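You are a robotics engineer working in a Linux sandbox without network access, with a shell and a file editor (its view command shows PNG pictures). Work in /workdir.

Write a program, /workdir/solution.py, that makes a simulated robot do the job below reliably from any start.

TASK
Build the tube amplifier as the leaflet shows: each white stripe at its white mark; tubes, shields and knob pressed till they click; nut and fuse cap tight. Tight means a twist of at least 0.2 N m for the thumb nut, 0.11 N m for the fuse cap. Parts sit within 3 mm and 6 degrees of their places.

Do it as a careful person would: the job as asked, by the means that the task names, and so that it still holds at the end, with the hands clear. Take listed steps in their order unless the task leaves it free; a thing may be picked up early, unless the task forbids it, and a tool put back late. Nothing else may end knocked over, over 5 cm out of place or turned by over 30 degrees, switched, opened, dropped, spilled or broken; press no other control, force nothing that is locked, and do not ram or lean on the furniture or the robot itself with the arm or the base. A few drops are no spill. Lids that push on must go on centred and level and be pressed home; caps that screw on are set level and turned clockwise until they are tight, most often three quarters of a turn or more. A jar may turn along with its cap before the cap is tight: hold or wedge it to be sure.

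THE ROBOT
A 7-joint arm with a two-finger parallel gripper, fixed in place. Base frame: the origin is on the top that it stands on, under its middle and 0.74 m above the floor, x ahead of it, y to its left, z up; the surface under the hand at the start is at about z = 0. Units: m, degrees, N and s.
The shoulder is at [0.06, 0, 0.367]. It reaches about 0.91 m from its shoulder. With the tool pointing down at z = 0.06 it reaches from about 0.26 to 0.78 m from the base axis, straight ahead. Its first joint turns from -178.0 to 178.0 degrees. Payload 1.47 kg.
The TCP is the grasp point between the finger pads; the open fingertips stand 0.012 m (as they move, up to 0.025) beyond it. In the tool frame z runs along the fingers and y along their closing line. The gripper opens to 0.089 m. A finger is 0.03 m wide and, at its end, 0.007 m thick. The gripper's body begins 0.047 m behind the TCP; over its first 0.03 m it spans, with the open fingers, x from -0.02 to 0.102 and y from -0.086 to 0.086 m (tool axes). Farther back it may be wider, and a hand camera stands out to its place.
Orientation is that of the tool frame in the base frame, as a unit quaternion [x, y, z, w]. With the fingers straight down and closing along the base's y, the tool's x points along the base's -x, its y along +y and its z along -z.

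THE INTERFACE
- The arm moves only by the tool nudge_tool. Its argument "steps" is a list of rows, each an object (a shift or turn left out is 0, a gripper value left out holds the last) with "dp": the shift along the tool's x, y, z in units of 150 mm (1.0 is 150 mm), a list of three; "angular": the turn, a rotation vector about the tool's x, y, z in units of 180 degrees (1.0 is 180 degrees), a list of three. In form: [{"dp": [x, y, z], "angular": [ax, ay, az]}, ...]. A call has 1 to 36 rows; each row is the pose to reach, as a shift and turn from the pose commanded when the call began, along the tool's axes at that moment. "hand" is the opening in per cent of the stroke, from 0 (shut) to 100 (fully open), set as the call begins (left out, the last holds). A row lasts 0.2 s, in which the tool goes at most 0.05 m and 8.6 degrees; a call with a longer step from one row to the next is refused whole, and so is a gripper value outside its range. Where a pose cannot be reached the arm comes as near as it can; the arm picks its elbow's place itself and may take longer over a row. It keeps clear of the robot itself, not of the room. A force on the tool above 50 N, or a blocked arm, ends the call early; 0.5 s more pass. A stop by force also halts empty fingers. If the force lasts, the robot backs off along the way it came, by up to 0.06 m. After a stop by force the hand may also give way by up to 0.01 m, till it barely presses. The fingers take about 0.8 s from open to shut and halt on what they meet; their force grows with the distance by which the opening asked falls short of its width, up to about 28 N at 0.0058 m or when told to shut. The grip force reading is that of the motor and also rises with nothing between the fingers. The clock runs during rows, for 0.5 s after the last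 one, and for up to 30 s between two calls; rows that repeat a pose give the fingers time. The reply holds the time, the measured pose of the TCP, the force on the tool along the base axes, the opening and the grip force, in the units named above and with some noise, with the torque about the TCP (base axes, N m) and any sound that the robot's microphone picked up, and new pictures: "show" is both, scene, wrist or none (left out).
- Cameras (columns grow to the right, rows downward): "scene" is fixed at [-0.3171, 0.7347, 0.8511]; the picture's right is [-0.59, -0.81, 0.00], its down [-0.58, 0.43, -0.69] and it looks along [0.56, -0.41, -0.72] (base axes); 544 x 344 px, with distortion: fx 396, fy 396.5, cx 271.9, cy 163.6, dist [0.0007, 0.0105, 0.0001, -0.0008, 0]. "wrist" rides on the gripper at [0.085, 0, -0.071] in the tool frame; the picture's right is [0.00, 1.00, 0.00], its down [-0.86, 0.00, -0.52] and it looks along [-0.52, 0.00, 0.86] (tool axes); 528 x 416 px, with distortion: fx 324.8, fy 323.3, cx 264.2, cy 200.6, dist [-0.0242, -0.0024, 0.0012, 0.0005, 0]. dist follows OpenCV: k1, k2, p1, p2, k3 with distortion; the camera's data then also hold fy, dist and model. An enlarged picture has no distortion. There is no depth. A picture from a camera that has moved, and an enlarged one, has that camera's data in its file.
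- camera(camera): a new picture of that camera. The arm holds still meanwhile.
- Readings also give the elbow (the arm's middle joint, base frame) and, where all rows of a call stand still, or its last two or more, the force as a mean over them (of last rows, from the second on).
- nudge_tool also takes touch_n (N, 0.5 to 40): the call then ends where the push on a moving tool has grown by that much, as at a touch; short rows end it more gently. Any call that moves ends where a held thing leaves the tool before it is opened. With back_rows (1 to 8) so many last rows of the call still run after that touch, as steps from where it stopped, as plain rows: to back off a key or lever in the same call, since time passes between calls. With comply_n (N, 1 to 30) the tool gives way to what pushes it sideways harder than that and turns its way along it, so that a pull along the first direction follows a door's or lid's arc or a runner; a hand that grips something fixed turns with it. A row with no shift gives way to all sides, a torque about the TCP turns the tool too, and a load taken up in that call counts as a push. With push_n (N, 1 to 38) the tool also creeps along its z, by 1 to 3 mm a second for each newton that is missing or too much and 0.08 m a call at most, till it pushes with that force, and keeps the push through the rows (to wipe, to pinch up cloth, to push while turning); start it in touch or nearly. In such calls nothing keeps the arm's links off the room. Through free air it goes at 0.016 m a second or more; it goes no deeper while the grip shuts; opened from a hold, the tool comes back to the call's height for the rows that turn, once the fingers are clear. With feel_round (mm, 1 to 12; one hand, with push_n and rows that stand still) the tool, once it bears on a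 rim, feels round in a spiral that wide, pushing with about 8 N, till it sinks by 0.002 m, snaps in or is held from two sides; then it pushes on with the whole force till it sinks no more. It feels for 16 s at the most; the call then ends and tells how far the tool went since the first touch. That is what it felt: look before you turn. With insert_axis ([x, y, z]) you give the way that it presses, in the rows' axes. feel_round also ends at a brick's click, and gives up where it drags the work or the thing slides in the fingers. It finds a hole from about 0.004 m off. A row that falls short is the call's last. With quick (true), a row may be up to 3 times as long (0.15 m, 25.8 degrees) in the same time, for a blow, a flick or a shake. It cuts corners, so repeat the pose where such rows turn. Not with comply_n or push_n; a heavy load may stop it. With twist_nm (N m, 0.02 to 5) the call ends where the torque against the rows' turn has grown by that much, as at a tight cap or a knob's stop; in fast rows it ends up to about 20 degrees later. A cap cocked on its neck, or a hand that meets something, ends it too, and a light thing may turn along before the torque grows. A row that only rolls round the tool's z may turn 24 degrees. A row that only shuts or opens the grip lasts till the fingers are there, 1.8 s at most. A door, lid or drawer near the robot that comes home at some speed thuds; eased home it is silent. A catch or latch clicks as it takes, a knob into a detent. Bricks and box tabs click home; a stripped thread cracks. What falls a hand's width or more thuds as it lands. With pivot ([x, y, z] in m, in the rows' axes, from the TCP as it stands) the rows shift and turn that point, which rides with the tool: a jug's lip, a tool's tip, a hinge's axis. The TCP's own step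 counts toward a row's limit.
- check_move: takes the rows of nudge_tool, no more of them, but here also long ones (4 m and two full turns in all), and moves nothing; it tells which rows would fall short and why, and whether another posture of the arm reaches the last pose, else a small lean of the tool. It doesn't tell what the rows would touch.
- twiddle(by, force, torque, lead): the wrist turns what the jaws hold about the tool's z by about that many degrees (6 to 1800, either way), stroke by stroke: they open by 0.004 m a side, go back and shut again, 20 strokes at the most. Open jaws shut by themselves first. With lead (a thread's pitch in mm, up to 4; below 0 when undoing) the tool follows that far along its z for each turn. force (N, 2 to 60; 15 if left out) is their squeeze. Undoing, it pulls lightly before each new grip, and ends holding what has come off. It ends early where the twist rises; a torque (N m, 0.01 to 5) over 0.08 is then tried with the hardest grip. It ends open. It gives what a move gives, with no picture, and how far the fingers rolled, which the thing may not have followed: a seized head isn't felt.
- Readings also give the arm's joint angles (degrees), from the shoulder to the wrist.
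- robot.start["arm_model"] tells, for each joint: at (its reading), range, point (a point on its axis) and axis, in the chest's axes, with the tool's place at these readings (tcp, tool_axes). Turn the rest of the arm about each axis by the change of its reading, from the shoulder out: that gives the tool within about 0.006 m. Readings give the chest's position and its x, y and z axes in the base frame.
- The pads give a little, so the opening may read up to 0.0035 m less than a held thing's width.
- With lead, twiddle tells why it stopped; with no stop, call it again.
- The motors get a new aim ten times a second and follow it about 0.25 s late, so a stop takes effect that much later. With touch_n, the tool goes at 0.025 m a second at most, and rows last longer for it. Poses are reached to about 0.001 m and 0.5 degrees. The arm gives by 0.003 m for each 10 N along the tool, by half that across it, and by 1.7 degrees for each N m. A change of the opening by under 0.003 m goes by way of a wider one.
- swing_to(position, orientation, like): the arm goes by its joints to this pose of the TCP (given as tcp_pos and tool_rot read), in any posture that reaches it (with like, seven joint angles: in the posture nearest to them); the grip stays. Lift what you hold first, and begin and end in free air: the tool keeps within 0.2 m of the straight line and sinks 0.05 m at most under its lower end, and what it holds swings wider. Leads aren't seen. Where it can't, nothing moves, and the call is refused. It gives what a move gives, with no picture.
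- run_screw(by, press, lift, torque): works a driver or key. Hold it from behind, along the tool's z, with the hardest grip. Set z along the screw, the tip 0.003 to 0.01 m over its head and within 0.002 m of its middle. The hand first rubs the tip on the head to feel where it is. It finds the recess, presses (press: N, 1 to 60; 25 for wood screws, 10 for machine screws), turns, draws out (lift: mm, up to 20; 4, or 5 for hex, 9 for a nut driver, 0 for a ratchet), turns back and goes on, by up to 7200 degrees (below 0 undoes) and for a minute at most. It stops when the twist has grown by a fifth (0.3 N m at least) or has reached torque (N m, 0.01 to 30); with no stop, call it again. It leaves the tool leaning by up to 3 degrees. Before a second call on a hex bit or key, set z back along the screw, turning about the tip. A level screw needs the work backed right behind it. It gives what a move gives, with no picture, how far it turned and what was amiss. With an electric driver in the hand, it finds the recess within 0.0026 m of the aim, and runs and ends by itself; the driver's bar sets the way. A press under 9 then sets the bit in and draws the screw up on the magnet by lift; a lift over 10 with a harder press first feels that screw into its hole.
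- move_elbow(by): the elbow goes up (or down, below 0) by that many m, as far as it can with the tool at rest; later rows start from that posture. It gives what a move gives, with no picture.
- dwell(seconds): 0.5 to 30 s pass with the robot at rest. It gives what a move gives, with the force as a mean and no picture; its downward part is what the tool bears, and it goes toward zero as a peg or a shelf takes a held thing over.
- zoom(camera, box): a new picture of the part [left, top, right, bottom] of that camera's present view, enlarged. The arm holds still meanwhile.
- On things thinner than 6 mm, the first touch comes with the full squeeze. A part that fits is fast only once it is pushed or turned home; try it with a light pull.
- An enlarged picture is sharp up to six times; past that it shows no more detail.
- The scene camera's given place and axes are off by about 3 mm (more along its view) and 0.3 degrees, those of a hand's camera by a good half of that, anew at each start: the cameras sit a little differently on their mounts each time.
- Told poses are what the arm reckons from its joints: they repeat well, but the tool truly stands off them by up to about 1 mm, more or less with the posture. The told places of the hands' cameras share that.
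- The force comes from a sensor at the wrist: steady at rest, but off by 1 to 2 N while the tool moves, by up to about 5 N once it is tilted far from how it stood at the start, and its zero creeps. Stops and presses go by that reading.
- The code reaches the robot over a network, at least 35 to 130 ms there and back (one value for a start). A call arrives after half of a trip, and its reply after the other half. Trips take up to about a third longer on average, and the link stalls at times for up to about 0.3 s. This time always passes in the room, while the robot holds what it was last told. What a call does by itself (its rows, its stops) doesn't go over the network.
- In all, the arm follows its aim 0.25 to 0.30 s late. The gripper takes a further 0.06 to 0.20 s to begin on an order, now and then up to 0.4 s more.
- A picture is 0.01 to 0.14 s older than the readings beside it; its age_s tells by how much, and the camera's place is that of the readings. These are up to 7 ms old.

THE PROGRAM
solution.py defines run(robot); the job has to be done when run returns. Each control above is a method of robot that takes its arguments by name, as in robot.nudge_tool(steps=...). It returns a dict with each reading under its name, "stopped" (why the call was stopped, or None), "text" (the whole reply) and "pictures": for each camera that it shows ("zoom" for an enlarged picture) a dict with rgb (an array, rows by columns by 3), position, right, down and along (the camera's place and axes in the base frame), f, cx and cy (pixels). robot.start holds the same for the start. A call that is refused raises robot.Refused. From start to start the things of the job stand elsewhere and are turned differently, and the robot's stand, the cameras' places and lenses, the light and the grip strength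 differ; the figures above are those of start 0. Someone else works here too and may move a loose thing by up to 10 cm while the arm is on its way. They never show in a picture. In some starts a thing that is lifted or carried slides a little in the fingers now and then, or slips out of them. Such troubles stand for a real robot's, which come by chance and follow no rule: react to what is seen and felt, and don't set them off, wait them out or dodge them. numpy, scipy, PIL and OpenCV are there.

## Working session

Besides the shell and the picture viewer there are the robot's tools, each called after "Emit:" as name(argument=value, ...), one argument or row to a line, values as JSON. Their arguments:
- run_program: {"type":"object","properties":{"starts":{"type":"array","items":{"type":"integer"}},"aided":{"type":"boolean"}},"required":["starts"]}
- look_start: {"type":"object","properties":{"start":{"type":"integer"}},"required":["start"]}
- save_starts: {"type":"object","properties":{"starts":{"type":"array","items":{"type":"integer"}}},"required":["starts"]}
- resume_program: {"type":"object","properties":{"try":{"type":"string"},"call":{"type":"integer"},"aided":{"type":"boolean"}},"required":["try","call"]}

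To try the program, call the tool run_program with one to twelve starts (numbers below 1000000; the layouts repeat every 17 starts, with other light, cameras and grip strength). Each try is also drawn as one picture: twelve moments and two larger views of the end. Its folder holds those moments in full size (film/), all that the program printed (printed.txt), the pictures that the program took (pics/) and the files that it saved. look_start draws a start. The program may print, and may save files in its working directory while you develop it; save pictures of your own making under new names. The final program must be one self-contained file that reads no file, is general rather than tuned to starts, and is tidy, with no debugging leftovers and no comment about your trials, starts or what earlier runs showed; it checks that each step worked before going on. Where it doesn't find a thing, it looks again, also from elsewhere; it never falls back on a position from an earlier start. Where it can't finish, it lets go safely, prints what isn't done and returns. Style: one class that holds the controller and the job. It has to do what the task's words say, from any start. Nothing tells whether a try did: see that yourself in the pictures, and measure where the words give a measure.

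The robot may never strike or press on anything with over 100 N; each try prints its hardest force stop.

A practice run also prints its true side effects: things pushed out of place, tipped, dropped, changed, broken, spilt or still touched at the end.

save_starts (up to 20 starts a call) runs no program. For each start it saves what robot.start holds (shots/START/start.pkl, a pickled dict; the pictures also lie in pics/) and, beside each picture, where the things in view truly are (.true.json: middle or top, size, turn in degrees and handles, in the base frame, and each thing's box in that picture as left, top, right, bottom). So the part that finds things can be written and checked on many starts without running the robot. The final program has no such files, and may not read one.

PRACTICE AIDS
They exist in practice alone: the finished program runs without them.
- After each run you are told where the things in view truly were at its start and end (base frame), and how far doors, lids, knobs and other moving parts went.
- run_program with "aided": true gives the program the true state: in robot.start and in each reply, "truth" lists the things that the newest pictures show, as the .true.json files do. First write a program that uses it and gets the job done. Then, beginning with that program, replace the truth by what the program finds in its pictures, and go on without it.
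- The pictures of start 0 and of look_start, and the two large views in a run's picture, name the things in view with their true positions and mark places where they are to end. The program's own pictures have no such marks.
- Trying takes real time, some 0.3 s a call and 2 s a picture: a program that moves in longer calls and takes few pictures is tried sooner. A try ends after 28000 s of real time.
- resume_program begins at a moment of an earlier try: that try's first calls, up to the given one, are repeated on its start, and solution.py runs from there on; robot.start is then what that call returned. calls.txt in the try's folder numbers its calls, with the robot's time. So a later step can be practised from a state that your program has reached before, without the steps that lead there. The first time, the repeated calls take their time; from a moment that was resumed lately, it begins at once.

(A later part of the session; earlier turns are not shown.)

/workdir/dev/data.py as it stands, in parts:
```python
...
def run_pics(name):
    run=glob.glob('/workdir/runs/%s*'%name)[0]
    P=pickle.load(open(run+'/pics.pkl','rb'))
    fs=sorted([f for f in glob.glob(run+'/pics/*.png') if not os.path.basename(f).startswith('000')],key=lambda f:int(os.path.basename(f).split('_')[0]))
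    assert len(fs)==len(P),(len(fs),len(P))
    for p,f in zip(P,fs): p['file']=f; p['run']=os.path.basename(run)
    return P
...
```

```bash
cd /workdir; sed -n 300,345p src/b_vision.py; cat dev/mk.sh; cat dev/lg.sh; cat src/z_log.py src/y_dev.py src/y_aided.py; cat dev/st.py; ls
```

```text
        x, y, depth, even, odd, limit = look(edges, places)
        dx, dy, dz = lens[..., :3] @ np.float32(stretches.T / view.focal[0])
        dx, dy = dx - x * dz, dy - y * dz
        size = np.sqrt(dx * dx + dy * dy) + 1e-9
        seen = (depth < limit) & (facing(places, normals[0]) | facing(places, normals[1]))
        sums[0, near] += (seen * (even * (dy * dy - dx * dx) - 2 * odd * dx * dy) / size).sum(1)
        sums[1, near] += (seen * size).sum(1)
        places, normals, colours = np.split(form.paint, [3, 6], 1)
        x, y, depth, red, blue, _ = look(view.tone, places)
        seen = (depth < cv2.remap(view.limit, x, y, cv2.INTER_NEAREST)) & facing(places, normals)
        red, blue = red - view.wood[0], blue - view.wood[1]
        a, b = np.float32(colours.T / dot(colours, colours))
        along, across = red * a + blue * b, np.abs(red * b - blue * a)
        alike = np.clip(1.5 * along, -.5, 1) - np.clip(across, .3, 1.3)
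        sums[2, near] += (seen * (alike + .3)).sum(1)
        sums[3, near] += seen.sum(1)
    scores = sums[::2] / (sums[1::2] + [[.4 * form.total], [.2 * len(form.paint)]])
    return scores.reshape((2,) + frames.shape[:-2])


def refine(form, frames, views, freedom, grains, axes=None):
    """Fit a stack of frames to the views. Returns the frames and their scores.

    `freedom` holds the first steps along and about x, y and z, in the base's or in other `axes`.
    """
    random, axes = np.random.default_rng(0), np.eye(3) if axes is None else axes[:3, :3]
    pivots = shift(*(frames[:, :3, 3] + form.key * frames[:, :3, 2]).T)[:, None]
    steps = np.diag(np.r_[freedom[:3], np.radians(freedom[3:])])
    mean, spread = np.zeros((len(frames), 1, 6)), np.array([steps] * len(frames))
    count = 25 * np.count_nonzero(freedom)
    weights = np.log(count // 5 + .5) - np.log(np.arange(1, count // 5 + 1))
    weights = (weights / weights.sum())[:, None]

    def placed(changes):
        turns = spin((changes[..., 3:] @ axes.T).reshape(-1, 3)).reshape(changes.shape[:2] + (4, 4))
        return moved(pivots @ turns @ inverse(pivots) @ frames[:, None], changes[..., :3] @ axes.T)

    for grain in np.repeat(grains, 3):
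        trials = random.normal(size=(count, spread.shape[1])) @ spread
        edges, colours = match(form, placed(mean + trials), views, grain)
        order = np.argsort(-edges - .1 * colours, 1)[:, :len(weights), None]
        best = np.take_along_axis(trials, order, 1)
        mean = mean + (weights * best).sum(1, keepdims=True)
        spread = np.concatenate([.9 * np.sqrt(weights) * best, .4 * spread], 1)
    frames = placed(mean)[:, 0]
    return frames, match(form, frames, views, .001)
#!/bin/bash
cd /workdir/src; f="a_geometry.py b_vision.py c_builder.py"; for x in "$@"; do f="$f $x"; done; cat $f > /workdir/solution.py; python3 -m py_compile /workdir/solution.py && wc -l /workdir/solution.py
#!/bin/bash
# lg.sh RUN : summary lines of a log
grep -vE '^[0-9]+ |^stroke' runs/$1*/log.txt | cut -c1-${2:-170}


# ===== development harness =====
import pickle, time
class Logged:
    def __init__(s, robot):
        s.r = robot; s.Refused = robot.Refused; s.start = robot.start; s.n = 0; s.truth = robot.start.get('truth', []); s.pics = []; s.owner = None; s.limit = globals().get('LIMIT', 1400)
    def __getattr__(s, name):
        def call(**k):
            import inspect
            who = '/'.join([f.function for f in inspect.stack(0)[1:7] if f.function not in ('follow', 'call', 'build', 'run', 'picture', 'close_up', 'fit', 'fetch', 'persist', 'prepare', '<module>', '_run_code', 'run_path', '_run_module_code', 'move')][:3][::-1])
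            s.n += 1
            if s.owner and s.owner.reply['time_s'] > s.start['time_s'] + s.limit: raise SystemError('dev time limit')
            try: r = getattr(s.r, name)(**k)
            except s.Refused as e:
                print(s.n, who, name, 'REFUSED', str(e)[:200]); raise
            extra = [l[:60 if name != 'check_move' and l.startswith('stopped') else 170] for l in r['text'].split('\n') if l and not l.startswith(('time_s', 'tcp_pos', 'tool_rot', 'contact_force', 'moment', 'opening', 'finger_force', 'joint', 'elbow', 'chest', 'stops so', 'truth', 'mean f', 'pic'))]
            if name in ('camera', 'zoom'):
                s.truth = r.get('truth', []); o = s.owner
                p = list(r['pictures'].values())[0]
                s.pics.append(dict(n=s.n, who=who, pic={a: b for a, b in p.items() if a != 'rgb'}, camera=k['camera'], truth=s.truth, tool=o.tool.copy(), opening=o.reply['opening'], held=o.held and o.held.kind, grip=o.grip, q=o.reply['joint angles'],
                                   subject=getattr(o, 'subject', None), mount=o.camera, state=pickle.dumps(dict(chassis=o.chassis, table=o.table, leaflet=o.leaflet, loose=o.loose, fitted=o.fitted, camera=o.camera, wood=o.wood))))
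                print(s.n, who, name)
            elif name == 'check_move':
                print(s.n, who, 'check', extra)
            else:
                print(s.n, who, len(k.get('steps', [])), {a: (round(b, 2) if isinstance(b, float) else b) for a, b in k.items() if a not in ('steps', 'insert_axis', 'position', 'orientation', 'like', 'pivot')} or '', 't%.0f' % r['time_s'], 'p', *np.round(np.array(r['tcp_pos']) * 1000, 1), 'F', *r['contact_force'], 'Mz', r['moment'][2], 'o%.1f' % (1000 * r['opening']), 'q', *np.round(r['joint angles']).astype(int), extra or '')
            return r
        return call
    def save(s):
        pickle.dump(s.pics, open('pics.pkl', 'wb'))
def run(robot):
    np.set_printoptions(precision=4, suppress=True, linewidth=200)
    log = Logged(robot)
    b = globals().get('Dev', AmplifierBuilder)(log); log.owner = b
    import contextlib
    try:
        with open('log.txt', 'w') as f, contextlib.redirect_stdout(f): b.build()
    except SystemError as e: print(e)
    finally:
        print(*[l[:150] for l in open('log.txt') if l.startswith(('All', 'Not', 'NO ', 'survey:', 'TROUBLE') + tuple(k + ':' for k in PARTS))][:12], sep='', end='')
        print(*[l[:40] + l[l.find('[\'the'):][:60] + '\n' for l in open('log.txt') if 'leant' in l][:3], end='')
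        import resource; log.save(); print('cpu', round(time.process_time()), 'MB', resource.getrusage(0).ru_maxrss // 1000, 'calls', log.n, 'pics', len(log.pics), 'robot time', b.reply['time_s'])
import sys
def _spy(name, text, callers=None):
    inner = globals()[name]
    def outer(*a, **k):
        r = inner(*a, **k); who = sys._getframe(1).f_code.co_name
        if callers is None or who in callers: print(who, text(r, *a, **k))
        return r
    globals()[name] = outer
def _fit(r, p, v): return f'{p.kind} {r.scores} like {likeness(r):.2f} moved {((r.frame - p.frame)[:3, 3] * 1000).round(1)} axis {r.frame[:3, 2].round(2)}'
_spy('settle', _fit, ('measure', 'check_place')); _spy('find_pose', _fit)
_spy('find_stripe', lambda r, p, v: f'stripe {r[0]:.1f} {r[1]:.2f}')
_spy('find_grip', lambda r, k, t, g, v: f'{k} {((r - g)[:3, 3] * 1000).round(1)} {np.degrees(rotation_vector(r @ inverse(g))).round(1)}')
_spy('follow_chassis', lambda r, c, f, v: f'{r[1]:.2f} {((inverse(c) @ r[0])[:2, 3] * 1000).round(1)} {heading((inverse(c) @ r[0])[:3, 0]):.2f}')
_spy('find_seat', lambda r, *a: f'edges {r[1]:.2f}', ('judge_seat',))
_spy('judge_seat', lambda r, p, v: f'{p.kind} {r[0]} {r[1] and round(r[1], 1)} az {wrap(heading(v.frame[:3, 3] - p.frame[:3, 3]) - heading(p.frame[:3, 0])):.0f}'); _spy('find_lean', _fit)
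class Dev(AmplifierBuilder):
    def locate(s,kind):
        s.subject=kind; part=super().locate(kind)
        if part: print('=====',kind,part.frame[:3,3],'upright' if part.frame[2,2]>.7 else 'lying' if part.frame[2,2]>-.7 else 'overturned')
        return part
    def choose(s,part,targets,limit=np.inf,mounting=False,**k):
        p=super().choose(part,targets,limit,mounting,**k)
        print('plan', '' if mounting else 'stand' if is_upright(targets[0]) else 'lay', '' if mounting else part.kind, '%.1f/%.0f'%(p.cost,np.degrees(np.arccos(np.clip(-p.grasp[2,2],-1,1)))) if p else None); return p
    def take_stock(s,views,places,least):
        old=list(s.loose); super().take_stock(views,places,least)
        print('stock',len(views),least,*[f'{t.kind} {likeness(t):.2f} {(middle(t)*1000).round()}' for t in s.loose if not any(t is o for o in old)],'missing',s.missing())
    def where(s,target): print('height',s.held.kind,round(s.height_over(target)*1000,1),s.clicked,((s.tool@s.grip-target)[:2,3]@s.chassis[:2,:2]*1000).round(1))
    def lower(s,target,mouth): super().lower(target,mouth); s.where(target)
    def press_home(s,target,mouth):
        n=s.reply['time_s']
        try: super().press_home(target,mouth)
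        finally:
            if s.held and 'first touch' in s.reply['text']: s.where(target)
    def tighten(s,pivot,torque):
        r=super().tighten(pivot,torque); print('tight',round(r,3),s.reply['moment'],s.reply['finger_force']); return r
    def unplug(s,part,error): print('UNPLUG',part.kind,round(error,1)); super().unplug(part,error)

KIND={'transformer cover':'cover','thumb nut':'thumb nut','fuse block':'block','fuse':'fuse','fuse cap':'fuse cap','amplifier knob':'knob','tall vacuum tube':'tall tube','short vacuum tube':'short tube','tube shield':'shield','tube holder':'holder'}
import sys; sys.path[:0]=['/workdir','/workdir/dev']
import solution as S
from solution import *
from data import *
from mont import mont
np.set_printoptions(precision=3,suppress=True,linewidth=200)
def builder(p):
    b=AmplifierBuilder.__new__(AmplifierBuilder); vars(b).update(mistaken=[],out_of_reach=[],held=None,grip=None,tidy=True,tool=p['tool'],reply={'opening':p['opening'],'joint angles':p['q']}); vars(b).update(pickle.loads(p['state']))
    if p['held']: b.held=[t for t in b.loose if t.kind==p['held']][0]; b.grip=p['grip']
    return b
def at(P,n): return [p for p in P if p['n']==n][0]
__pycache__
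dev
pics
runs
shots
solution.py
src
start0
```

```bash
cd /workdir; ls runs | tail -30; ls runs/036*167*; grep -vE '^stroke' runs/036*167*/log.txt | cut -c1-200 | head -150
```

```text
033_start146
033_start147
033_start148
033_start149
033_start150
033_start151
034_start152
034_start153
034_start154
034_start155
034_start156
034_start157
034_start158
034_start159
035_start151
035_start152
035_start159
035_start160
035_start161
035_start162
035_start163
035_start164
036_start165
036_start166
036_start167
036_start169
036_start171
036_start172
036_start174
036_start176
calls.txt
film
film.png
log.txt
pics
pics.pkl
printed.txt
solution.py
1 survey/scene_picture camera
2 survey/rise 3  t1 p 284.7 -320.6 400.4 F -0.1 0.1 0.0 Mz 0.0 o88.9 q -60 -17 5 122 1 75 124 
3 survey/look_down/swing 0  t5 p 396.0 -129.7 399.4 F 0.0 -0.1 -0.1 Mz 0.0 o88.9 q -22 -23 0 128 0 76 0 
4 survey/look_down camera
5 survey/scene_picture camera
survey 0.78 [ 2.9 -6.4] 0.34
6 chassis_views/look_at/travel 1 {'hand': 78.65} t7 p 395.9 -129.9 399.4 F -0.1 0.0 0.0 Mz 0.0 o70.0 q -22 -23 0 128 0 76 0 
7 look_at/travel/swing 0  t10 p 355.2 -67.7 399.0 F -0.2 0.0 0.0 Mz 0.0 o70.0 q -12 -35 -1 136 0 78 107 
8 chassis_views/look_at/travel 6  t12 p 353.7 -67.2 183.3 F -0.2 0.3 0.1 Mz 0.0 o70.0 q -14 -17 1 162 0 36 108 
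9 survey/chassis_views zoom
10 survey/chassis_views camera
11 chassis_views/look_at/travel 1 {'hand': 78.65} t13 p 353.8 -67.3 183.1 F -0.3 0.2 -0.1 Mz 0.0 o70.0 q -14 -18 1 162 0 36 108 
12 look_at/travel/swing 0  t16 p 360.3 -68.0 183.4 F -0.2 0.0 0.2 Mz 0.01 o70.0 q -12 -16 -1 160 0 36 3 
13 survey/chassis_views zoom
14 survey/chassis_views camera
15 chassis_views/look_at/travel 1 {'hand': 78.65} t17 p 360.3 -68.0 183.5 F -0.1 -0.2 0.1 Mz 0.0 o70.0 q -12 -16 -1 160 0 36 3 
16 look_at/travel/swing 0  t20 p 360.0 -63.4 183.3 F -0.3 0.0 0.1 Mz 0.0 o70.0 q -12 -16 0 161 0 36 -102 
17 survey/chassis_views zoom
18 survey/chassis_views camera
19 sweep/look_at/travel 2 {'hand': 78.65} t21 p 360.3 -62.7 240.9 F -0.1 -0.2 0.4 Mz 0.0 o70.0 q -11 -26 -1 157 0 49 -101 
20 look_at/travel/swing 0  t23 p 304.3 188.2 240.2 F -0.4 0.4 0.0 Mz 0.0 o70.0 q 37 -25 1 156 0 49 -23 
21 survey/sweep camera
22 sweep/look_at/travel 1 {'hand': 78.65} t24 p 304.3 187.6 241.4 F -0.4 0.0 0.4 Mz 0.0 o70.0 q 37 -25 1 156 0 49 -23 
23 look_at/travel/swing 0  t26 p 504.5 428.7 240.8 F 0.0 -0.4 0.1 Mz 0.0 o70.0 q 43 33 1 86 -1 62 -16 
24 survey/sweep camera
25 sweep/look_at/travel 1 {'hand': 78.65} t27 p 504.5 428.2 241.1 F -0.4 -0.2 0.5 Mz 0.0 o70.0 q 43 33 1 86 -1 61 -16 
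26 look_at/travel/swing 0  t29 p 721.9 125.2 241.3 F -0.3 -0.1 0.3 Mz 0.0 o70.0 q 10 47 0 63 0 71 -80 
27 survey/sweep camera
28 sweep/look_at/travel 4 {'hand': 78.65} t31 p 576.9 98.7 240.4 F -0.5 0.0 0.2 Mz 0.0 o70.0 q 10 16 1 112 0 52 -79 
29 look_at/travel/swing 0  t34 p 280.8 -312.1 241.1 F -0.4 0.1 -0.2 Mz 0.0 o70.0 q -51 -10 -4 143 -1 47 -144 
30 survey/sweep camera
31 sweep/look_at/travel 1 {'hand': 78.65} t35 p 280.8 -312.0 241.2 F -0.3 0.0 0.2 Mz 0.0 o70.0 q -51 -10 -4 143 -1 47 -144 
32 look_at/travel/swing 0  t38 p 8.5 -329.6 241.0 F -0.3 0.0 0.0 Mz 0.0 o70.0 q -98 -19 0 152 0 48 -54 
33 survey/sweep camera
34 sweep/look_at/travel 9 {'hand': 78.65} t41 p 202.3 -523.4 278.7 F -0.2 0.3 0.0 Mz 0.0 o70.0 q -87 17 13 104 -5 60 -27 
35 survey/sweep camera
36 sweep/look_at/travel 3 {'hand': 78.65} t43 p 180.5 -445.4 278.3 F -0.4 0.1 0.1 Mz 0.0 o70.0 q -87 2 13 124 -1 55 -30 
37 look_at/travel/swing 0  t46 p 515.1 -16.0 278.7 F 0.0 0.0 0.4 Mz 0.0 o70.0 q -44 1 42 125 -1 55 -32 
38 sweep/look_at/travel 3  t48 p 588.8 -18.5 241.8 F -0.3 0.0 0.2 Mz 0.0 o70.0 q -37 21 38 110 -16 54 -21 
39 survey/sweep camera
40 sweep/look_at/travel 1 {'hand': 78.65} t48 p 588.8 -18.6 241.7 F -0.3 0.2 0.2 Mz 0.0 o70.0 q -37 21 38 110 -16 54 -21 
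41 look_at/travel/swing 0  t51 p 409.0 442.1 242.1 F -0.4 0.0 0.0 Mz 0.0 o70.0 q 50 23 2 102 -1 56 -53 
42 survey/sweep camera
43 sweep/look_at/travel 1 {'hand': 78.65} t52 p 408.9 442.0 275.6 F -0.4 0.0 0.1 Mz -0.01 o70.0 q 50 20 2 99 -1 61 -52 
44 look_at/travel/swing 0  t54 p 454.7 -13.5 294.8 F -0.1 0.3 0.1 Mz 0.0 o70.0 q 8 -3 -8 124 -3 71 -14 
45 look_at/travel/swing 0  t57 p 173.6 -188.0 275.9 F 0.4 0.5 -0.2 Mz 0.03 o70.0 q -54 -27 1 150 -6 80 24 
46 survey/sweep camera
47 sweep/look_at/travel 1 {'hand': 78.65} t58 p 173.4 -187.3 292.5 F 0.5 0.3 -0.3 Mz 0.02 o70.0 q -54 -28 1 148 -6 84 24 
48 look_at/travel/swing 0  t62 p 384.8 -473.4 293.4 F -0.4 0.4 0.8 Mz 0.0 o70.0 q -54 13 -2 110 -1 45 -130 
49 survey/sweep camera
50 sweep/look_at/travel 3 {'hand': 78.65} t64 p 328.7 -393.6 333.1 F -0.6 0.1 0.7 Mz 0.01 o70.0 q -53 -7 -2 128 -2 47 -129 
51 look_at/travel/swing 0  t66 p 565.0 50.7 333.5 F 0.0 -0.1 0.6 Mz -0.01 o70.0 q 5 7 1 107 0 66 -144 
52 sweep/look_at/travel 4  t68 p 692.6 64.7 242.4 F -0.4 0.1 0.3 Mz 0.0 o70.0 q 5 37 2 80 -1 64 -144 
53 survey/sweep camera
54 sweep/look_at/travel 1 {'hand': 78.65} t69 p 691.9 64.9 277.1 F -0.5 -0.4 0.1 Mz 0.0 o70.0 q 4 35 2 76 -1 68 -143 
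55 look_at/travel/swing 0  t72 p 371.2 -67.3 279.1 F 0.2 0.0 0.4 Mz 0.0 o70.0 q -9 -27 -3 150 -2 56 -131 
56 survey/sweep camera
57 sweep/look_at/travel 1 {'hand': 78.65} t72 p 371.0 -67.2 278.8 F -0.2 -0.1 0.3 Mz 0.0 o70.0 q -9 -27 -3 151 -2 56 -131 
58 look_at/travel/swing 0  t75 p 361.5 -48.9 279.6 F -0.5 -0.1 0.3 Mz 0.0 o70.0 q -9 -30 0 153 0 57 -24 
59 sweep/look_at/travel 1  t76 p 361.9 -49.0 241.2 F -0.4 0.0 0.5 Mz 0.0 o70.0 q -9 -26 -1 157 0 49 -24 
60 survey/sweep camera
61 sweep/look_at/travel 1 {'hand': 78.65} t77 p 361.7 -49.6 240.2 F -0.3 -0.1 0.1 Mz 0.0 o70.0 q -9 -26 0 157 0 49 -24 
62 survey/sweep camera
stock 14 0.65 block 0.81 [  73. -133.    7.] holder 0.78 [571.  81.   9.] tall tube 1.11 [615. 102.  56.] short tube 1.03 [593.  37.  42.] tall tube 1.02 [225. 139.  18.] thumb nut 0.92 [ 134. -201.  
63 sweep/look_at/travel 3 {'hand': 78.65} t102 p 436.3 -59.3 217.0 F 0.0 0.0 -0.2 Mz 0.0 o70.0 q -8 -7 -1 144 0 43 -24 
64 search/sweep camera
65 sweep/look_at/travel 1 {'hand': 78.65} t104 p 436.1 -59.2 216.9 F -0.1 0.1 0.4 Mz -0.01 o70.0 q -8 -7 -1 145 0 42 -24 
66 look_at/travel/swing 0  t105 p 306.2 -45.3 218.2 F 0.3 -0.2 -0.1 Mz -0.01 o70.0 q -13 -25 0 159 4 58 -75 
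67 search/sweep camera
68 sweep/look_at/travel 3 {'hand': 78.65} t107 p 335.2 -105.7 216.6 F -0.6 0.2 -0.1 Mz -0.01 o70.0 q -20 -25 -1 160 0 44 -66 
69 search/sweep camera
70 sweep/look_at/travel 1 {'hand': 78.65} t108 p 334.8 -104.3 246.5 F -0.1 -0.2 -0.2 Mz -0.01 o70.0 q -20 -29 -1 158 0 51 -66 
71 look_at/travel/swing 0  t110 p 269.3 -160.0 246.9 F 0.3 0.1 -0.3 Mz 0.0 o70.0 q -35 -25 -2 153 -1 64 -141 
72 search/sweep camera
73 sweep/look_at/travel 1 {'hand': 78.65} t111 p 269.4 -159.7 246.8 F -0.1 0.2 -0.2 Mz 0.0 o70.0 q -35 -25 -2 153 -1 64 -141 
74 look_at/travel/swing 0  t117 p 275.9 -150.4 246.6 F -0.4 0.1 0.2 Mz -0.02 o70.0 q -36 -25 0 153 0 64 144 
75 search/sweep camera
76 sweep/look_at/travel 4 {'hand': 78.65} t119 p 333.7 -167.6 205.8 F -0.6 0.4 0.2 Mz -0.01 o70.0 q -32 -17 1 157 0 40 134 
77 search/sweep camera
stock 6 0.75 missing ['fuse']
78 sweep/look_at/travel 2 {'hand': 78.65} t124 p 333.6 -167.4 256.5 F -0.2 0.5 0.2 Mz -0.01 o70.0 q -32 -24 1 153 0 51 134 
79 look_at/travel/swing 0  t126 p 279.2 -227.8 256.5 F -0.2 0.2 0.3 Mz -0.01 o70.0 q -45 -25 -1 154 0 52 44 
80 search/sweep camera
81 sweep/look_at/travel 6 {'hand': 78.65} t128 p 400.0 -106.1 216.1 F -0.3 0.2 0.5 Mz -0.01 o70.0 q -34 -12 17 149 5 43 69 
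82 search/sweep camera
83 sweep/look_at/travel 1 {'hand': 78.65} t129 p 400.6 -106.9 217.4 F -0.4 0.1 0.3 Mz 0.0 o70.0 q -34 -12 17 149 5 43 69 
84 look_at/travel/swing 0  t132 p 343.8 -308.0 216.8 F -0.2 0.3 0.1 Mz -0.01 o70.0 q -42 0 -5 137 0 43 -32 
85 search/sweep camera
86 sweep/look_at/travel 6 {'hand': 78.65} t134 p 343.5 -107.6 216.6 F -0.5 -0.1 0.2 Mz -0.01 o70.0 q -32 -23 12 159 7 44 -11 
87 search/sweep camera
88 sweep/look_at/travel 1 {'hand': 78.65} t135 p 343.4 -107.6 216.5 F -0.4 0.2 0.2 Mz 0.0 o70.0 q -32 -23 12 159 7 44 -11 
89 look_at/travel/swing 0  t137 p 534.0 134.9 216.4 F -0.6 0.3 0.4 Mz 0.0 o70.0 q 16 12 0 121 0 47 -44 
90 search/sweep camera
91 sweep/look_at/travel 1 {'hand': 78.65} t138 p 533.7 133.5 216.7 F -0.3 0.1 0.5 Mz 0.0 o70.0 q 16 12 0 121 0 47 -44 
92 look_at/travel/swing 0  t140 p 373.9 -185.9 216.8 F -0.5 -0.3 0.3 Mz -0.01 o70.0 q -29 -10 -2 148 0 42 -60 
93 search/sweep camera
94 sweep/look_at/travel 3 {'hand': 78.65} t143 p 372.5 -107.1 257.4 F -0.3 0.1 0.3 Mz -0.01 o70.0 q -24 -22 5 151 2 52 -51 
95 search/sweep camera
96 sweep/look_at/travel 2 {'hand': 78.65} t144 p 372.3 -106.9 303.8 F -0.3 -0.2 0.3 Mz -0.01 o70.0 q -23 -26 4 146 2 60 -51 
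97 look_at/travel/swing 0  t146 p 277.8 -190.3 304.4 F -0.2 0.3 0.2 Mz -0.01 o70.0 q -38 -24 -3 143 -2 74 -144 
98 search/sweep camera
99 sweep/look_at/travel 1 {'hand': 78.65} t147 p 278.0 -190.1 304.3 F 0.1 0.3 -0.1 Mz 0.0 o70.0 q -38 -24 -3 143 -2 74 -144 
100 look_at/travel/swing 0  t149 p 372.3 104.6 304.8 F -0.5 -0.1 0.4 Mz 0.0 o70.0 q 19 -26 0 146 0 60 -86 
101 sweep/look_at/travel 3  t150 p 371.9 103.4 216.9 F -0.5 0.0 0.5 Mz 0.0 o70.0 q 19 -17 -1 154 0 43 -87 
102 search/sweep camera
103 sweep/look_at/travel 3 {'hand': 78.65} t152 p 372.2 103.5 303.3 F -0.4 0.0 0.1 Mz -0.01 o70.0 q 19 -27 -1 146 0 60 -87 
104 look_at/travel/swing 0  t157 p 307.5 -150.4 303.7 F -0.3 0.3 -0.1 Mz -0.01 o70.0 q -32 -24 1 142 1 74 148 
105 search/sweep camera
106 sweep/look_at/travel 1 {'hand': 78.65} t158 p 307.5 -150.2 303.8 F -0.1 0.4 0.1 Mz 0.0 o70.0 q -32 -24 1 142 1 74 148 
107 look_at/travel/swing 0  t161 p 255.6 -178.7 230.1 F -0.3 0.4 0.0 Mz 0.01 o70.0 q -39 -23 -1 155 -4 60 38 
108 search/sweep camera
109 sweep/look_at/travel 1 {'hand': 78.65} t162 p 255.5 -178.6 230.1 F -0.2 0.4 -0.1 Mz 0.0 o70.0 q -39 -23 -1 155 -4 60 38 
110 look_at/travel/swing 0  t164 p 507.7 -0.5 230.3 F -0.6 -0.1 0.4 Mz 0.0 o70.0 q -7 3 7 130 0 46 0 
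111 sweep/look_at/travel 1  t166 p 507.4 0.5 216.3 F -0.5 0.1 0.6 Mz -0.01 o70.0 q -7 5 7 131 -1 44 0 
112 search/sweep camera
113 sweep/look_at/travel 1 {'hand': 78.65} t167 p 507.4 0.5 217.4 F -0.4 0.0 0.2 Mz 0.0 o70.0 q -7 5 7 131 -1 44 0 
114 look_at/travel/swing 0  t169 p 428.1 104.1 217.4 F -0.6 0.2 0.4 Mz 0.0 o70.0 q 15 -7 1 144 0 43 -60 
115 search/sweep camera
stock 13 0.7 missing ['fuse']
116 sweep/look_at/travel 4 {'hand': 78.65} t181 p 391.7 40.5 280.6 F -0.1 0.1 0.4 Mz -0.01 o70.0 q 11 -24 -4 148 -2 56 -67 
117 search/sweep camera
118 sweep/look_at/travel 4 {'hand': 78.65} t182 p 368.0 -71.9 281.7 F -0.9 0.0 0.3 Mz -0.01 o70.0 q -2 -28 -10 151 -6 57 -53 
119 search/sweep camera
120 sweep/look_at/travel 1 {'hand': 78.65} t183 p 368.3 -70.7 281.7 F -0.5 0.3 0.4 Mz -0.01 o70.0 q -2 -28 -10 151 -6 57 -53 
121 look_at/travel/swing 0  t185 p 568.7 329.4 281.4 F -0.8 -0.1 0.6 Mz 0.0 o70.0 q 31 29 2 86 -1 66 -11 
122 sweep/look_at/travel 2  t186 p 568.9 328.0 241.8 F -0.2 0.1 1.0 Mz 0.0 o70.0 q 31 30 2 90 -1 60 -12 
123 search/sweep camera
124 sweep/look_at/travel 10 {'hand': 78.65} t189 p 777.7 42.7 266.2 F -0.6 -0.1 0.5 Mz 0.01 o70.0 q 4 45 -2 64 1 58 -42 
125 search/sweep camera
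126 sweep/look_at/travel 1 {'hand': 78.65} t190 p 777.6 42.0 266.9 F -0.6 -0.2 0.6 Mz 0.01 o70.0 q 4 45 -2 65 1 58 -42 
127 look_at/travel/swing 0  t192 p 288.1 328.0 266.1 F -0.9 -0.1 0.5 Mz 0.0 o70.0 q 53 -9 2 137 0 51 10 
128 sweep/look_at/travel 1  t193 p 289.0 329.2 241.1 F -0.2 0.3 0.0 Mz 0.0 o70.0 q 53 -6 2 138 0 48 10 
129 search/sweep camera
130 sweep/look_at/travel 1 {'hand': 78.65} t195 p 288.9 329.2 241.2 F -0.3 0.2 0.3 Mz 0.0 o70.0 q 53 -6 2 139 0 48 10 
131 look_at/travel/swing 0  t198 p 345.3 -174.1 243.8 F -0.1 0.2 0.3 Mz 0.0 o70.0 q -33 -15 0 146 3 55 -34 
132 look_at/travel/swing 0  t200 p -59.6 -238.9 241.0 F -0.6 -0.6 0.6 Mz -0.01 o70.0 q -116 -25 -4 154 4 61 -77 
133 search/sweep camera
134 sweep/look_at/travel 1 {'hand': 78.65} t207 p -59.2 -239.4 241.1 F -0.5 -0.9 0.6 Mz 0.01 o70.0 q -116 -25 -4 154 4 61 -76 
135 look_at/travel/swing 0  t209 p 325.6 -200.1 281.0 F -0.3 -0.4 0.1 Mz 0.0 o70.0 q -37 -24 0 148 0 56 -37 
136 search/sweep camera
137 sweep/look_at/travel 1 {'hand': 78.65} t210 p 325.2 -200.2 280.9 F -0.2 -0.1 0.3 Mz 0.0 o70.0 q -37 -24 0 148 0 56 -37 
138 look_at/travel/swing 0  t213 p 272.7 -439.3 281.3 F -0.5 0.0 0.1 Mz -0.01 o70.0 q -56 6 -8 117 1 56 -140 
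139 sweep/look_at/travel 2  t214 p 272.5 -439.4 241.2 F -0.1 -0.2 0.6 Mz 0.0 o70.0 q -62 9 -2 120 1 50 -140 
140 search/sweep camera
141 sweep/look_at/travel 1 {'hand': 78.65} t215 p 272.1 -439.3 241.0 F -0.1 -0.3 0.3 Mz -0.01 o70.0 q -62 9 -2 121 1 50 -140 
142 look_at/travel/swing 0  t217 p 371.5 103.5 240.9 F -0.4 0.0 0.2 Mz 0.0 o70.0 q 18 -21 0 153 0 48 -132 
143 search/sweep camera
144 sweep/look_at/travel 1 {'hand': 78.65} t218 p 371.9 102.2 240.9 F -0.4 0.0 0.3 Mz 0.0 o70.0 q 18 -21 0 153 0 48 -132 
145 look_at/travel/swing 0  t220 p 238.5 368.2 241.2 F -0.3 -0.3 0.9 Mz 0.0 o70.0 q 64 -4 0 137 0 47 -131 
146 search/sweep camera
```

```bash
cd /workdir; cat dev/data.py; cat dev/mont.py; ls dev; ls shots | tr '\n' ' '
```

```text
import pickle,glob,cv2,numpy as np,json,os,sys
def run_pics(name):
    run=glob.glob('/workdir/runs/%s*'%name)[0]
    P=pickle.load(open(run+'/pics.pkl','rb'))
    fs=sorted([f for f in glob.glob(run+'/pics/*.png') if not os.path.basename(f).startswith('000')],key=lambda f:int(os.path.basename(f).split('_')[0]))
    assert len(fs)==len(P),(len(fs),len(P))
    for p,f in zip(P,fs): p['file']=f; p['run']=os.path.basename(run)
    return P
def picture(p): return {**p['pic'],'rgb':cv2.imread(p['file'])[...,::-1].copy()}
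def allpics(pattern='016_*'):
    return [p for r in sorted(glob.glob('/workdir/runs/'+pattern)) if os.path.exists(r+'/pics.pkl') for p in run_pics(os.path.basename(r))]
def overlay(S,view,form,frame,gam=.6,im=None,col=(0,255,0)):
    if im is None:
        rgb=np.exp(view.tone[...,2:]+np.dstack([view.tone[...,0],0*view.limit,view.tone[...,1]]))-8; im=(255*(rgb/np.percentile(rgb,99.5)).clip(0,1)**gam).astype(np.uint8)[...,::-1].copy()
        im[view.limit<.01]//=2; im[...,0][view.limit<.01]+=60
    if form is None: return im
    e=S.apply(S.inverse(frame),[view.frame[:3,3]])[0]
    if form.is_round: frame=frame@S.turn('z',S.heading(e)); e=S.apply(S.inverse(frame),[view.frame[:3,3]])[0]
    p,t,n1,n2=np.split(form.edges,4,1); ok=(S.dot(e-p,n1)>0)|(S.dot(e-p,n2)>0); t=S.unit(t)*.0008
    a=S.project(view,S.apply(frame,p-t))[0]; b=S.project(view,S.apply(frame,p+t))[0]
    for u,v in zip(a[ok],b[ok]):
        if np.abs(u).max()<5000: cv2.line(im,tuple(np.int32(u*16)),tuple(np.int32(v*16)),col,1,cv2.LINE_AA,4)
    return im
_wood={}
def view_of(S,p,P,calibrated=True,hand=True):
    if p['run'] not in _wood and 'mount' in p: _wood[p['run']]=pickle.loads([x for x in P if x['run']==p['run']][-1]['state'])['wood']
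    if p['run'] not in _wood:
        q=[x for x in P if x['run']==p['run'] and x['camera']=='wrist'][0]; v=S.make_view(picture(q),S.told_frame(q['pic']),(0,0)); st=pickle.loads(q['state'])
        g=S.apply(st['table'],[[x,y,0] for x in np.arange(-.45,.45,.01) for y in np.arange(-.2,.2,.01)])
        c=S.sample(v.tone,S.project(v,g)[0],np.nan); c=c[np.isfinite(c[:,0])]; c=c[c[:,1]<np.percentile(c[:,1],50)]; _wood[p['run']]=np.median(c,0)[:2]
    cal=pickle.load(open('/workdir/dev/cal.pkl','rb')).get(p['run']) if calibrated and p['camera']=='wrist' else None
    F=S.told_frame(p['pic'])
    if p['camera']=='wrist': F=p['tool']@(p['mount'] if 'mount' in p else S.shift(.085,0,-.071)@S.turn('y',-31.17)@S.turn('z',90)@(cal[0] if cal else np.eye(4)))
    v=S.make_view(picture(p),F,_wood[p['run']])
    if p['camera']=='wrist' and hand: S.mask_hand(v,p['tool'],p['opening'])
    return v

def subject_truth(S,p,v,k=None):
    k=k or p['subject']; c=[t for t in p['truth'] if S.KIND.get(t['name'])==k]
    if not c: return None
    if p['held']: return min(c,key=lambda t:S.length(t['centre']-p['tool'][:3,3]))
    return min(c,key=lambda t:S.length(S.project(v,[t['centre']])[0][0]-v.size/2))
import cv2,glob,sys,numpy as np,os
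GAM=float(os.environ.get("G",1))
def mont(fs,out='/workdir/pics/a.png',cols=3,scale=1.0,labels=None):
    ims=[cv2.imread(f) if isinstance(f,str) else np.ascontiguousarray(f) for f in fs]
    H=max(i.shape[0] for i in ims);W=max(i.shape[1] for i in ims)
    o=[]
    for k,(f,i) in enumerate(zip(fs,ims)):
        i=cv2.copyMakeBorder(i,0,H-i.shape[0],0,W-i.shape[1],0)
        if GAM!=1: i=(255*(i/255.)**GAM).astype(np.uint8)
        if scale!=1: i=cv2.resize(i,None,fx=scale,fy=scale,interpolation=cv2.INTER_AREA)
        t=labels[k] if labels else (os.path.basename(f)[:-4] if isinstance(f,str) else '')
        cv2.putText(i,str(t),(3,14),0,0.45,(0,255,255),1); o.append(i)
    while len(o)%cols:o.append(o[0]*0)
    cv2.imwrite(out,np.vstack([np.hstack(o[i:i+cols]) for i in range(0,len(o),cols)]))
if __name__=='__main__':
    run=glob.glob('/workdir/runs/%s*'%sys.argv[1])[0]
    ids=[]
    for t in sys.argv[2].split(','):
        if '-' in t: a,b=t.split('-'); ids+=range(int(a),int(b)+1)
        else: ids.append(int(t))
    fs=[f for i in ids for f in sorted(glob.glob(run+'/pics/%03d_*.png'%i))]
    mont(fs,cols=int(sys.argv[3]) if len(sys.argv)>3 else 3,scale=float(sys.argv[4]) if len(sys.argv)>4 else 1)
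cal.pkl
cal.py
cam.py
data.py
drops.py
e1.py
e2.py
e3.py
e4.py
e5.py
e6.py
final_v1.py
grips.pkl
kin.py
kin_exp.py
lg.sh
lib0.py
mall.sh
mk.sh
mock.py
mock2.py
mont.py
ov.py
ov2.py
res.py
src_bak_0010
src_bak_0200
src_bak_0310
st.py
sub.py
t1.py
t10.py
t11.py
t12.py
t13.py
t2.py
t3.py
t4.py
t5.py
t6.py
t7.py
t8.py
t9.py
tables.pkl
tri.pkl
tri.py
truth.py
v1.py
v2.py
v3.py
v4.py
v5.py
v6.py
v7.py
w1.py
w10.py
w11.py
w12.py
w13.py
w14.py
w15.py
w16.py
w17.py
w18.py
w19.py
w2.py
w20.py
w21.py
w22.py
w23.py
w3.py
w30.py
w31.py
w32.py
w33.py
w34.py
w35.py
w36.py
w37.py
w4.py
w40.py
w41.py
w42.py
w5.py
w6.py
w7.py
w8.py
w9.py
world.py
x
0 1 10 11 12 13 14 15 16 2 29 3 4 46 5 6 63 7 8 9 
```

```bash
cd /workdir; dev/mk.sh y_aided.py; cat > dev/t1.py <<'E'
from st import *
P=run_pics('036_start167')
for p in P:
    if p['camera']=='wrist':
        f=[t for t in p['truth'] if t['name']=='fuse']
        if f: print(p['n'],p['who'],f[0]['centre'],f[0].get('box'))
print(P[0]['truth'])
E
python3 dev/t1.py | cut -c1-3000; dev/lg.sh 036*167 | tail -60
```

```text
2132 /workdir/solution.py
4 survey/look_down [0.073, -0.133, 0.016] None
9 survey/chassis_views [0.073, -0.133, 0.016] None
33 survey/sweep [0.073, -0.133, 0.016] None
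39 survey/sweep [0.073, -0.133, 0.016] None
46 survey/sweep [0.073, -0.133, 0.016] None
64 search/sweep [0.073, -0.133, 0.016] None
80 search/sweep [0.073, -0.133, 0.016] None
85 search/sweep [0.073, -0.133, 0.016] None
87 search/sweep [0.073, -0.133, 0.016] None
98 search/sweep [0.073, -0.133, 0.016] None
108 search/sweep [0.073, -0.133, 0.016] None
112 search/sweep [0.073, -0.133, 0.016] None
115 search/sweep [0.073, -0.133, 0.016] None
133 search/sweep [0.073, -0.133, 0.016] None
136 search/sweep [0.073, -0.133, 0.016] None
150 search/sweep [0.073, -0.133, 0.016] None
190 recover/take_up_again [0.073, -0.133, 0.016] None
191 recover/take_up_again [0.073, -0.133, 0.016] None
232 mount/bring [0.073, -0.133, 0.016] None
341 inspect/search/sweep [0.073, -0.133, 0.016] None
344 inspect/search/sweep [0.073, -0.133, 0.016] None
350 inspect/search/sweep [0.073, -0.133, 0.016] None
354 inspect/search/sweep [0.073, -0.133, 0.016] None
372 inspect/search/sweep [0.073, -0.133, 0.016] None
374 inspect/search/sweep [0.073, -0.133, 0.016] None
388 inspect/search/sweep [0.073, -0.133, 0.016] None
412 inspect/search/sweep [0.073, -0.133, 0.016] None
427 inspect/search/sweep [0.073, -0.133, 0.016] None
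430 inspect/search/sweep [0.073, -0.133, 0.016] None
434 locate/inspect/measure [0.073, -0.133, 0.016] None
438 locate/inspect/measure [0.073, -0.133, 0.016] None
442 locate/inspect/measure [0.073, -0.133, 0.016] None
445 recover/chassis_views [0.073, -0.133, 0.016] None
458 recover/search/sweep [0.073, -0.133, 0.016] None
474 recover/search/sweep [0.073, -0.133, 0.016] None
482 recover/search/sweep [0.073, -0.133, 0.016] None
485 recover/search/sweep [0.073, -0.133, 0.016] None
494 recover/search/sweep [0.073, -0.133, 0.016] None
504 recover/search/sweep [0.073, -0.133, 0.016] None
508 recover/search/sweep [0.073, -0.133, 0.016] None
510 recover/search/sweep [0.073, -0.133, 0.016] None
512 locate/inspect/measure [0.073, -0.133, 0.016] None
516 locate/inspect/measure [0.073, -0.133, 0.016] None
519 locate/inspect/measure [0.073, -0.133, 0.016] None
521 inspect/search/sweep [0.073, -0.133, 0.016] None
527 inspect/search/sweep [0.073, -0.133, 0.016] None
531 inspect/search/sweep [0.073, -0.133, 0.016] None
535 inspect/search/sweep [0.073, -0.133, 0.016] None
541 inspect/search/sweep [0.073, -0.133, 0.016] None
543 inspect/search/sweep [0.073, -0.133, 0.016] None
560 inspect/search/sweep [0.073, -0.133, 0.016] None
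569 inspect/search/sweep [0.073, -0.133, 0.016] None
573 inspect/search/sweep [0.073, -0.133, 0.016] None
575 inspect/search/sweep [0.073, -0.133, 0.016] None
578 inspect/search/sweep [0.073, -0.133, 0.016] None
581 inspect/search/sweep [0.073, -0.133, 0.016] None
583 inspect/search/sweep [0.073, -0.133, 0.016] None
587 inspect/search/sweep [0.073, -0.133, 0.016] None
590 inspect/search/sweep [0.073, -0.133, 0.016] None
594 inspect/search/sweep [0.073, -0.133, 0.016] None
598 inspect/search/sweep [0.073, -0.133, 0.016] None
615 inspect/search/sweep [0.073, -0.133, 0.016] None
619 inspect/search/sweep [0.073, -0.133, 0.016] None
629 inspect/search/sweep [0.073, -0.133, 0.016] None
633 inspect/search/sweep [0.073, -0.133, 0.016] None
648 inspect/search/sweep [0.073, -0.133, 0.016] None
654 inspect/search/sweep [0.073, -0.133, 0.016] None
658 inspect/search/sweep [0.073, -0.133, 0.016] None
662 inspect/search/sweep [0.073, -0.133, 0.016] None
668 inspect/search/sweep [0.073, -0.133, 0.016] None
680 inspect/search/sweep [0.073, -0.133, 0.016] None
692 inspect/search/sweep [0.073, -0.133, 0.016] None
695 inspect/search/sweep [0.073, -0.133, 0.016] None
697 inspect/search/sweep [0.073, -0.133, 0.016] None
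718 inspect/search/sweep [0.073, -0.133, 0.016] None
724 inspect/search/sweep [0.073, -0.133, 0.016] None
726 inspect/search/sweep [0.073, -0.133, 0.016] None
728 inspect/search/sweep [0.073, -0.133, 0.016] None
730 locate/inspect/measure [0.073, -0.133, 0.016] None
733 locate/inspect/measure [0.073, -0.133, 0.016] None
736 locate/inspect/measure [0.073, -0.133, 0.016] None
738 inspect/search/sweep [0.073, -0.133, 0.016] None
744 inspect/search/sweep [0.073, -0.133, 0.016] None
748 inspect/search/sweep [0.073, -0.133, 0.016] None
752 inspect/search/sweep [0.073, -0.133, 0.016] None
758 inspect/search/sweep [0.073, -0.133, 0.016] None
770 inspect/search/sweep [0.073, -0.133, 0.016] None
782 inspect/search/sweep [0.073, -0.133, 0.016] None
785 inspect/search/sweep [0.073, -0.133, 0.016] None
787 inspect/search/sweep [0.073, -0.133, 0.016] None
791 inspect/search/sweep [0.073, -0.133, 0.016] None
793 inspect/search/sweep [0.073, -0.133, 0.016] None
796 inspect/search/sweep [0.073, -0.133, 0.016] None
820 inspect/search/sweep [0.073, -0.133, 0.016] None
837 inspect/search/sweep [0.073, -0.133, 0.016] None
839 inspect/search/sweep [0.073, -0.133, 0.016] None
862 locate/search/sweep [0.073, -0.133, 0.016] None
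880 locate/search/sweep [0.073, -0.133, 0.016] None
887 locate/search/sweep [0.073, -0.133, 0.016] None
889 locate/search/sweep [0.073, -0.133, 0.016] None
891 locate/search/sweep [0.073, -0.133, 0.016] None
939 locate/search/sweep [0.073, -0.133, 0.016] None
941 locate/inspect/measure [0.073, -0.133, 0.016] None
944 locate/inspect/measure [0.073, -0.133, 0.016] None
947 locate/inspect/measure [0.073, -0.133, 0.016] None
952 recover/chassis_views [0.073, -0.133, 0.016] None
979 recover/search/sweep [0.073, -0.133, 0.016] None
981 recover/search/sweep [0.073, -0.133, 0.016] None
991 recover/search/sweep [0.073, -0.133, 0.016] None
1000 recover/search/sweep [0.073, -0.133, 0.016] None
1003 recover/search/sweep [0.073, -0.133, 0.016] None
1013 recover/search/sweep [0.073, -0.133, 0.016] None
1017 recover/search/sweep [0.073, -0.133, 0.016] None
1049 recover/search/sweep [0.073, -0.133, 0.016] None
1070 locate/inspect/measure [0.073, -0.133, 0.016] None
1074 locate/inspect/measure [0.073, -0.133, 0.016] None
1078 locate/inspect/measure [0.073, -0.133, 0.016] None
1082 inspect/search/sweep [0.073, -0.133, 0.016] None
1084 inspect/search/sweep [0.073, -0.133, 0.016] None
1086 inspect/search/sweep [0.073, -0.133, 0.016] None
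1088 inspect/search/sweep [0.073, -0.133, 0.016] None
1092 inspect/search/sweep [0.073, -0.133, 0.016] None
1095 inspect/search/sweep [0.073, -0.133, 0.016] None
1099 locate/inspect/measure [0.073, -0.133, 0.016] None
1103 locate/inspect/measure [0.073, -0.133, 0.016] None
1107 locate/inspect/measure [0.073, -0.133, 0.016] None
1111 inspect/search/sweep [0.073, -0.133, 0.016] None
1113 inspect/search/sweep [0.073, -0.133, 0.016] None
1117 inspect/search/sweep [0.073, -0.133, 0.016] None
1119 inspect/search/sweep [0.073, -0.133, 0.016] None
1121 inspect/search/sweep [0.073, -0.133, 0.016] None
1124 inspect/search/sweep [0.073, -0.133, 0.016] None
1127 inspect/search/sweep [0.073, -0.133, 0.016] None
1130 inspect/search/sweep [0.073, -0.133, 0.016] None
1133 inspect/search/sweep [0.073, -0.133, 0.016] None
1136 inspect/search/sweep [0.073, -0.133, 0.016] None
1139 inspect/search/sweep [0.073, -0.133, 0.016] None
1142 inspect/search/sweep [0.073, -0.133, 0.016] None
1145 inspect/search/sweep [0.073, -0.133, 0.016] None
1148 inspect/search/sweep [0.073, -0.133, 0.016] None
1152 inspect/search/sweep [0.073, -0.133, 0.016] None
1156 inspect/search/sweep [0.073, -0.133, 0.016] None
1159 inspect/search/sweep [0.073, -0.133, 0.016] None
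1162 inspect/search/sweep [0.073, -0.133, 0.016] None
1166 inspect/search/sweep [0.073, -0.133, 0.016] None
[{'name': 'amplifier chassis', 'centre': [0.324, -0.105, 0.06], 'size': [0.294, 0.164, 0.119], 'yaw': -135.0, 'tilt': 0, 'foot_top_z': [0.0, 0.119]}, {'name': 'transformer cover', 'centre': [0.185, -0.47, 0.029], 'size': [0.056, 0.07, 0.058], 'yaw': -36.0, 'tilt': 0, 'foot_top_z': [0.0, 0.058]}, {'name': 'tall vacuum tube', 'centre': [0.616, 0.103, 0.056], 'size': [0.036, 0.036, 0.101], 'yaw': -94.0, 'tilt': 0, 'foot_top_z': [0.005, 0.106]}, {'name': 'tall vacuum tube', 'centre': [0.225, 0.139, 0.017], 'size': [0.036, 0.036, 0.101], 'yaw': 46.0, 'tilt': 90, 'foot_top_z': [-0.005, 0.039]}, {'name': 'short vacuum tube', 'centre': [0.593, 0.037, 0.042], 'size': [0.031, 0.031, 0.073], 'yaw': -84.0, 'tilt': 0, 'foot_top_z': [0.005, 0.078]}, {'name': 'short vacuum tube', 'centre': [0.323, 0.157, 0.037], 'size': [0.031, 0.031, 0.073], 'yaw': 0.0, 'tilt': 0, 'foot_top_z': [0.0, 0.073]}, {'name': 'tube shield', 'centre': [0.611, 0.239, 0.039], 'size': [0.039, 0.039, 0.078], 'yaw': 27.0, 'tilt': 0, 'foot_top_z': [0.0, 0.078]}, {'name': 'tube shield', 'centre': [0.445, 0.257, 0.039], 'size': [0.039, 0.039, 0.078], 'yaw': -175.0, 'tilt': 0, 'foot_top_z': [0.0, 0.078]}, {'name': 'thumb nut', 'centre': [0.133, -0.201, 0.007], 'size': [0.027, 0.027, 0.014], 'yaw': -63.0, 'tilt': 0, 'foot_top_z': [0.0, 0.014]}, {'name': 'fuse cap', 'centre': [0.249, -0.361, 0.013], 'size': [0.026, 0.026, 0.025], 'yaw': -90.0, 'tilt': 0, 'foot_top_z': [0.0, 0.025]}, {'name': 'amplifier knob', 'centre': [0.064, -0.41, 0.009], 'size': [0.031, 0.031, 0.018], 'yaw': -87.0, 'tilt': 0, 'foot_top_z': [0.0, 0.018]}, {'name': 'leaflet', 'centre': [0.52, -0.261, 0.133], 'size': [0.42, 0.193, 0.265], 'yaw': -136.0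, 'tilt': 0, 'foot_top_z': [0.0, 0.265]}]
check_chassis 0.84 [ 0.3 -0.8] -0.15
stock 6 0.75 missing ['fuse']
stock 13 0.7 fuse 0.76 [ 329. -208.   54.] missing []
measure fuse [0.2082 0.8571] like 0.29 moved [-41.8 -38.6  -3. ] axis [0. 0. 1.]
measure fuse [0.2082 0.8571] like 0.29 moved [0. 0. 0.] axis [0. 0. 1.]
stock 6 0.75 missing ['fuse']
stock 13 0.7 fuse 0.72 [  71. -132.   16.] missing []
stock 5 0.75 missing ['fuse']
stock 13 0.7 fuse 0.83 [ 322. -216.   54.] missing []
measure fuse [0.2098 0.8999] like 0.30 moved [-35.6 -31.4  -3. ] axis [0. 0. 1.]
measure fuse [0.2098 0.8999] like 0.30 moved [0. 0. 0.] axis [0. 0. 1.]
stock 6 0.75 missing ['fuse']
stock 13 0.7 fuse 0.70 [ 308. -230.   54.] missing []
measure fuse [0.2057 0.8093] like 0.29 moved [ 1.5  6.6 -3. ] axis [0. 0. 1.]
measure fuse [0.2057 0.8093] like 0.29 moved [0. 0. 0.] axis [0. 0. 1.]
stock 6 0.75 fuse 0.91 [ 328. -210.   54.] missing []
measure fuse [0.1729 0.8251] like 0.18 moved [-14.9 -12.8  -3. ] axis [0. 0. 1.]
measure fuse [0.1729 0.8251] like 0.18 moved [0. 0. 0.] axis [0. 0. 1.]
stock 6 0.75 missing ['fuse']
stock 13 0.7 missing ['fuse']
stock 14 0.58 block 0.60 [  72. -133.    7.] missing ['fuse']
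stock 6 0.75 missing ['fuse']
stock 14 0.7 missing ['fuse']
stock 14 0.58 fuse 0.90 [ 312. -224.   54.] knob 0.75 [  70. -405.   15.] missing []
measure fuse [0.3485 0.8333] like 0.76 moved [-55.8   2.4   0. ] axis [ 0.71 -0.7  -0.  ]
===== fuse [ 0.2669 -0.2091  0.054 ] lying
plan stand fuse None
plan lay fuse None
plan stand fuse None
plan lay fuse None
plan stand fuse None
plan lay fuse None
plan stand fuse None
plan lay fuse None
plan stand fuse None
plan lay fuse None
plan stand fuse None
plan lay fuse None
plan stand fuse None
plan lay fuse None
plan stand fuse None
plan lay fuse None
plan stand fuse None
plan lay fuse None
plan stand fuse None
plan lay fuse None
plan stand fuse None
plan lay fuse None
fuse: there is no way to take it
check_chassis 0.84 [0.1 0.1] 0.05
stock 6 0.75 missing ['fuse']
stock 13 0.7 knob 0.90 [  65. -410.    9.] missing ['fuse']
stock 14 0.58 block 0.65 [612.  71.  25.] fuse 0.81 [  77. -152.    3.] missing []
measure fuse [ 0.2435 -0.1223] like 0.41 moved [-18.4  12.2  -3. ] axis [0. 0. 1.]
measure fuse [ 0.2435 -0.1223] like 0.41 moved [0. 0. 0.] axis [0. 0. 1.]
stock 6 0.75 fuse 1.48 [  77. -152.    3.] missing []
measure fuse [ 0.2518 -0.1486] like 0.44 moved [ 9.3 27.8 -3. ] axis [0. 0. 1.]
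measure fuse [ 0.2518 -0.1486] like 0.44 moved [0. 0. 0.] axis [0. 0. 1.]
stock 6 0.75 missing ['fuse']
stock 13 0.7 missing ['fuse']
```

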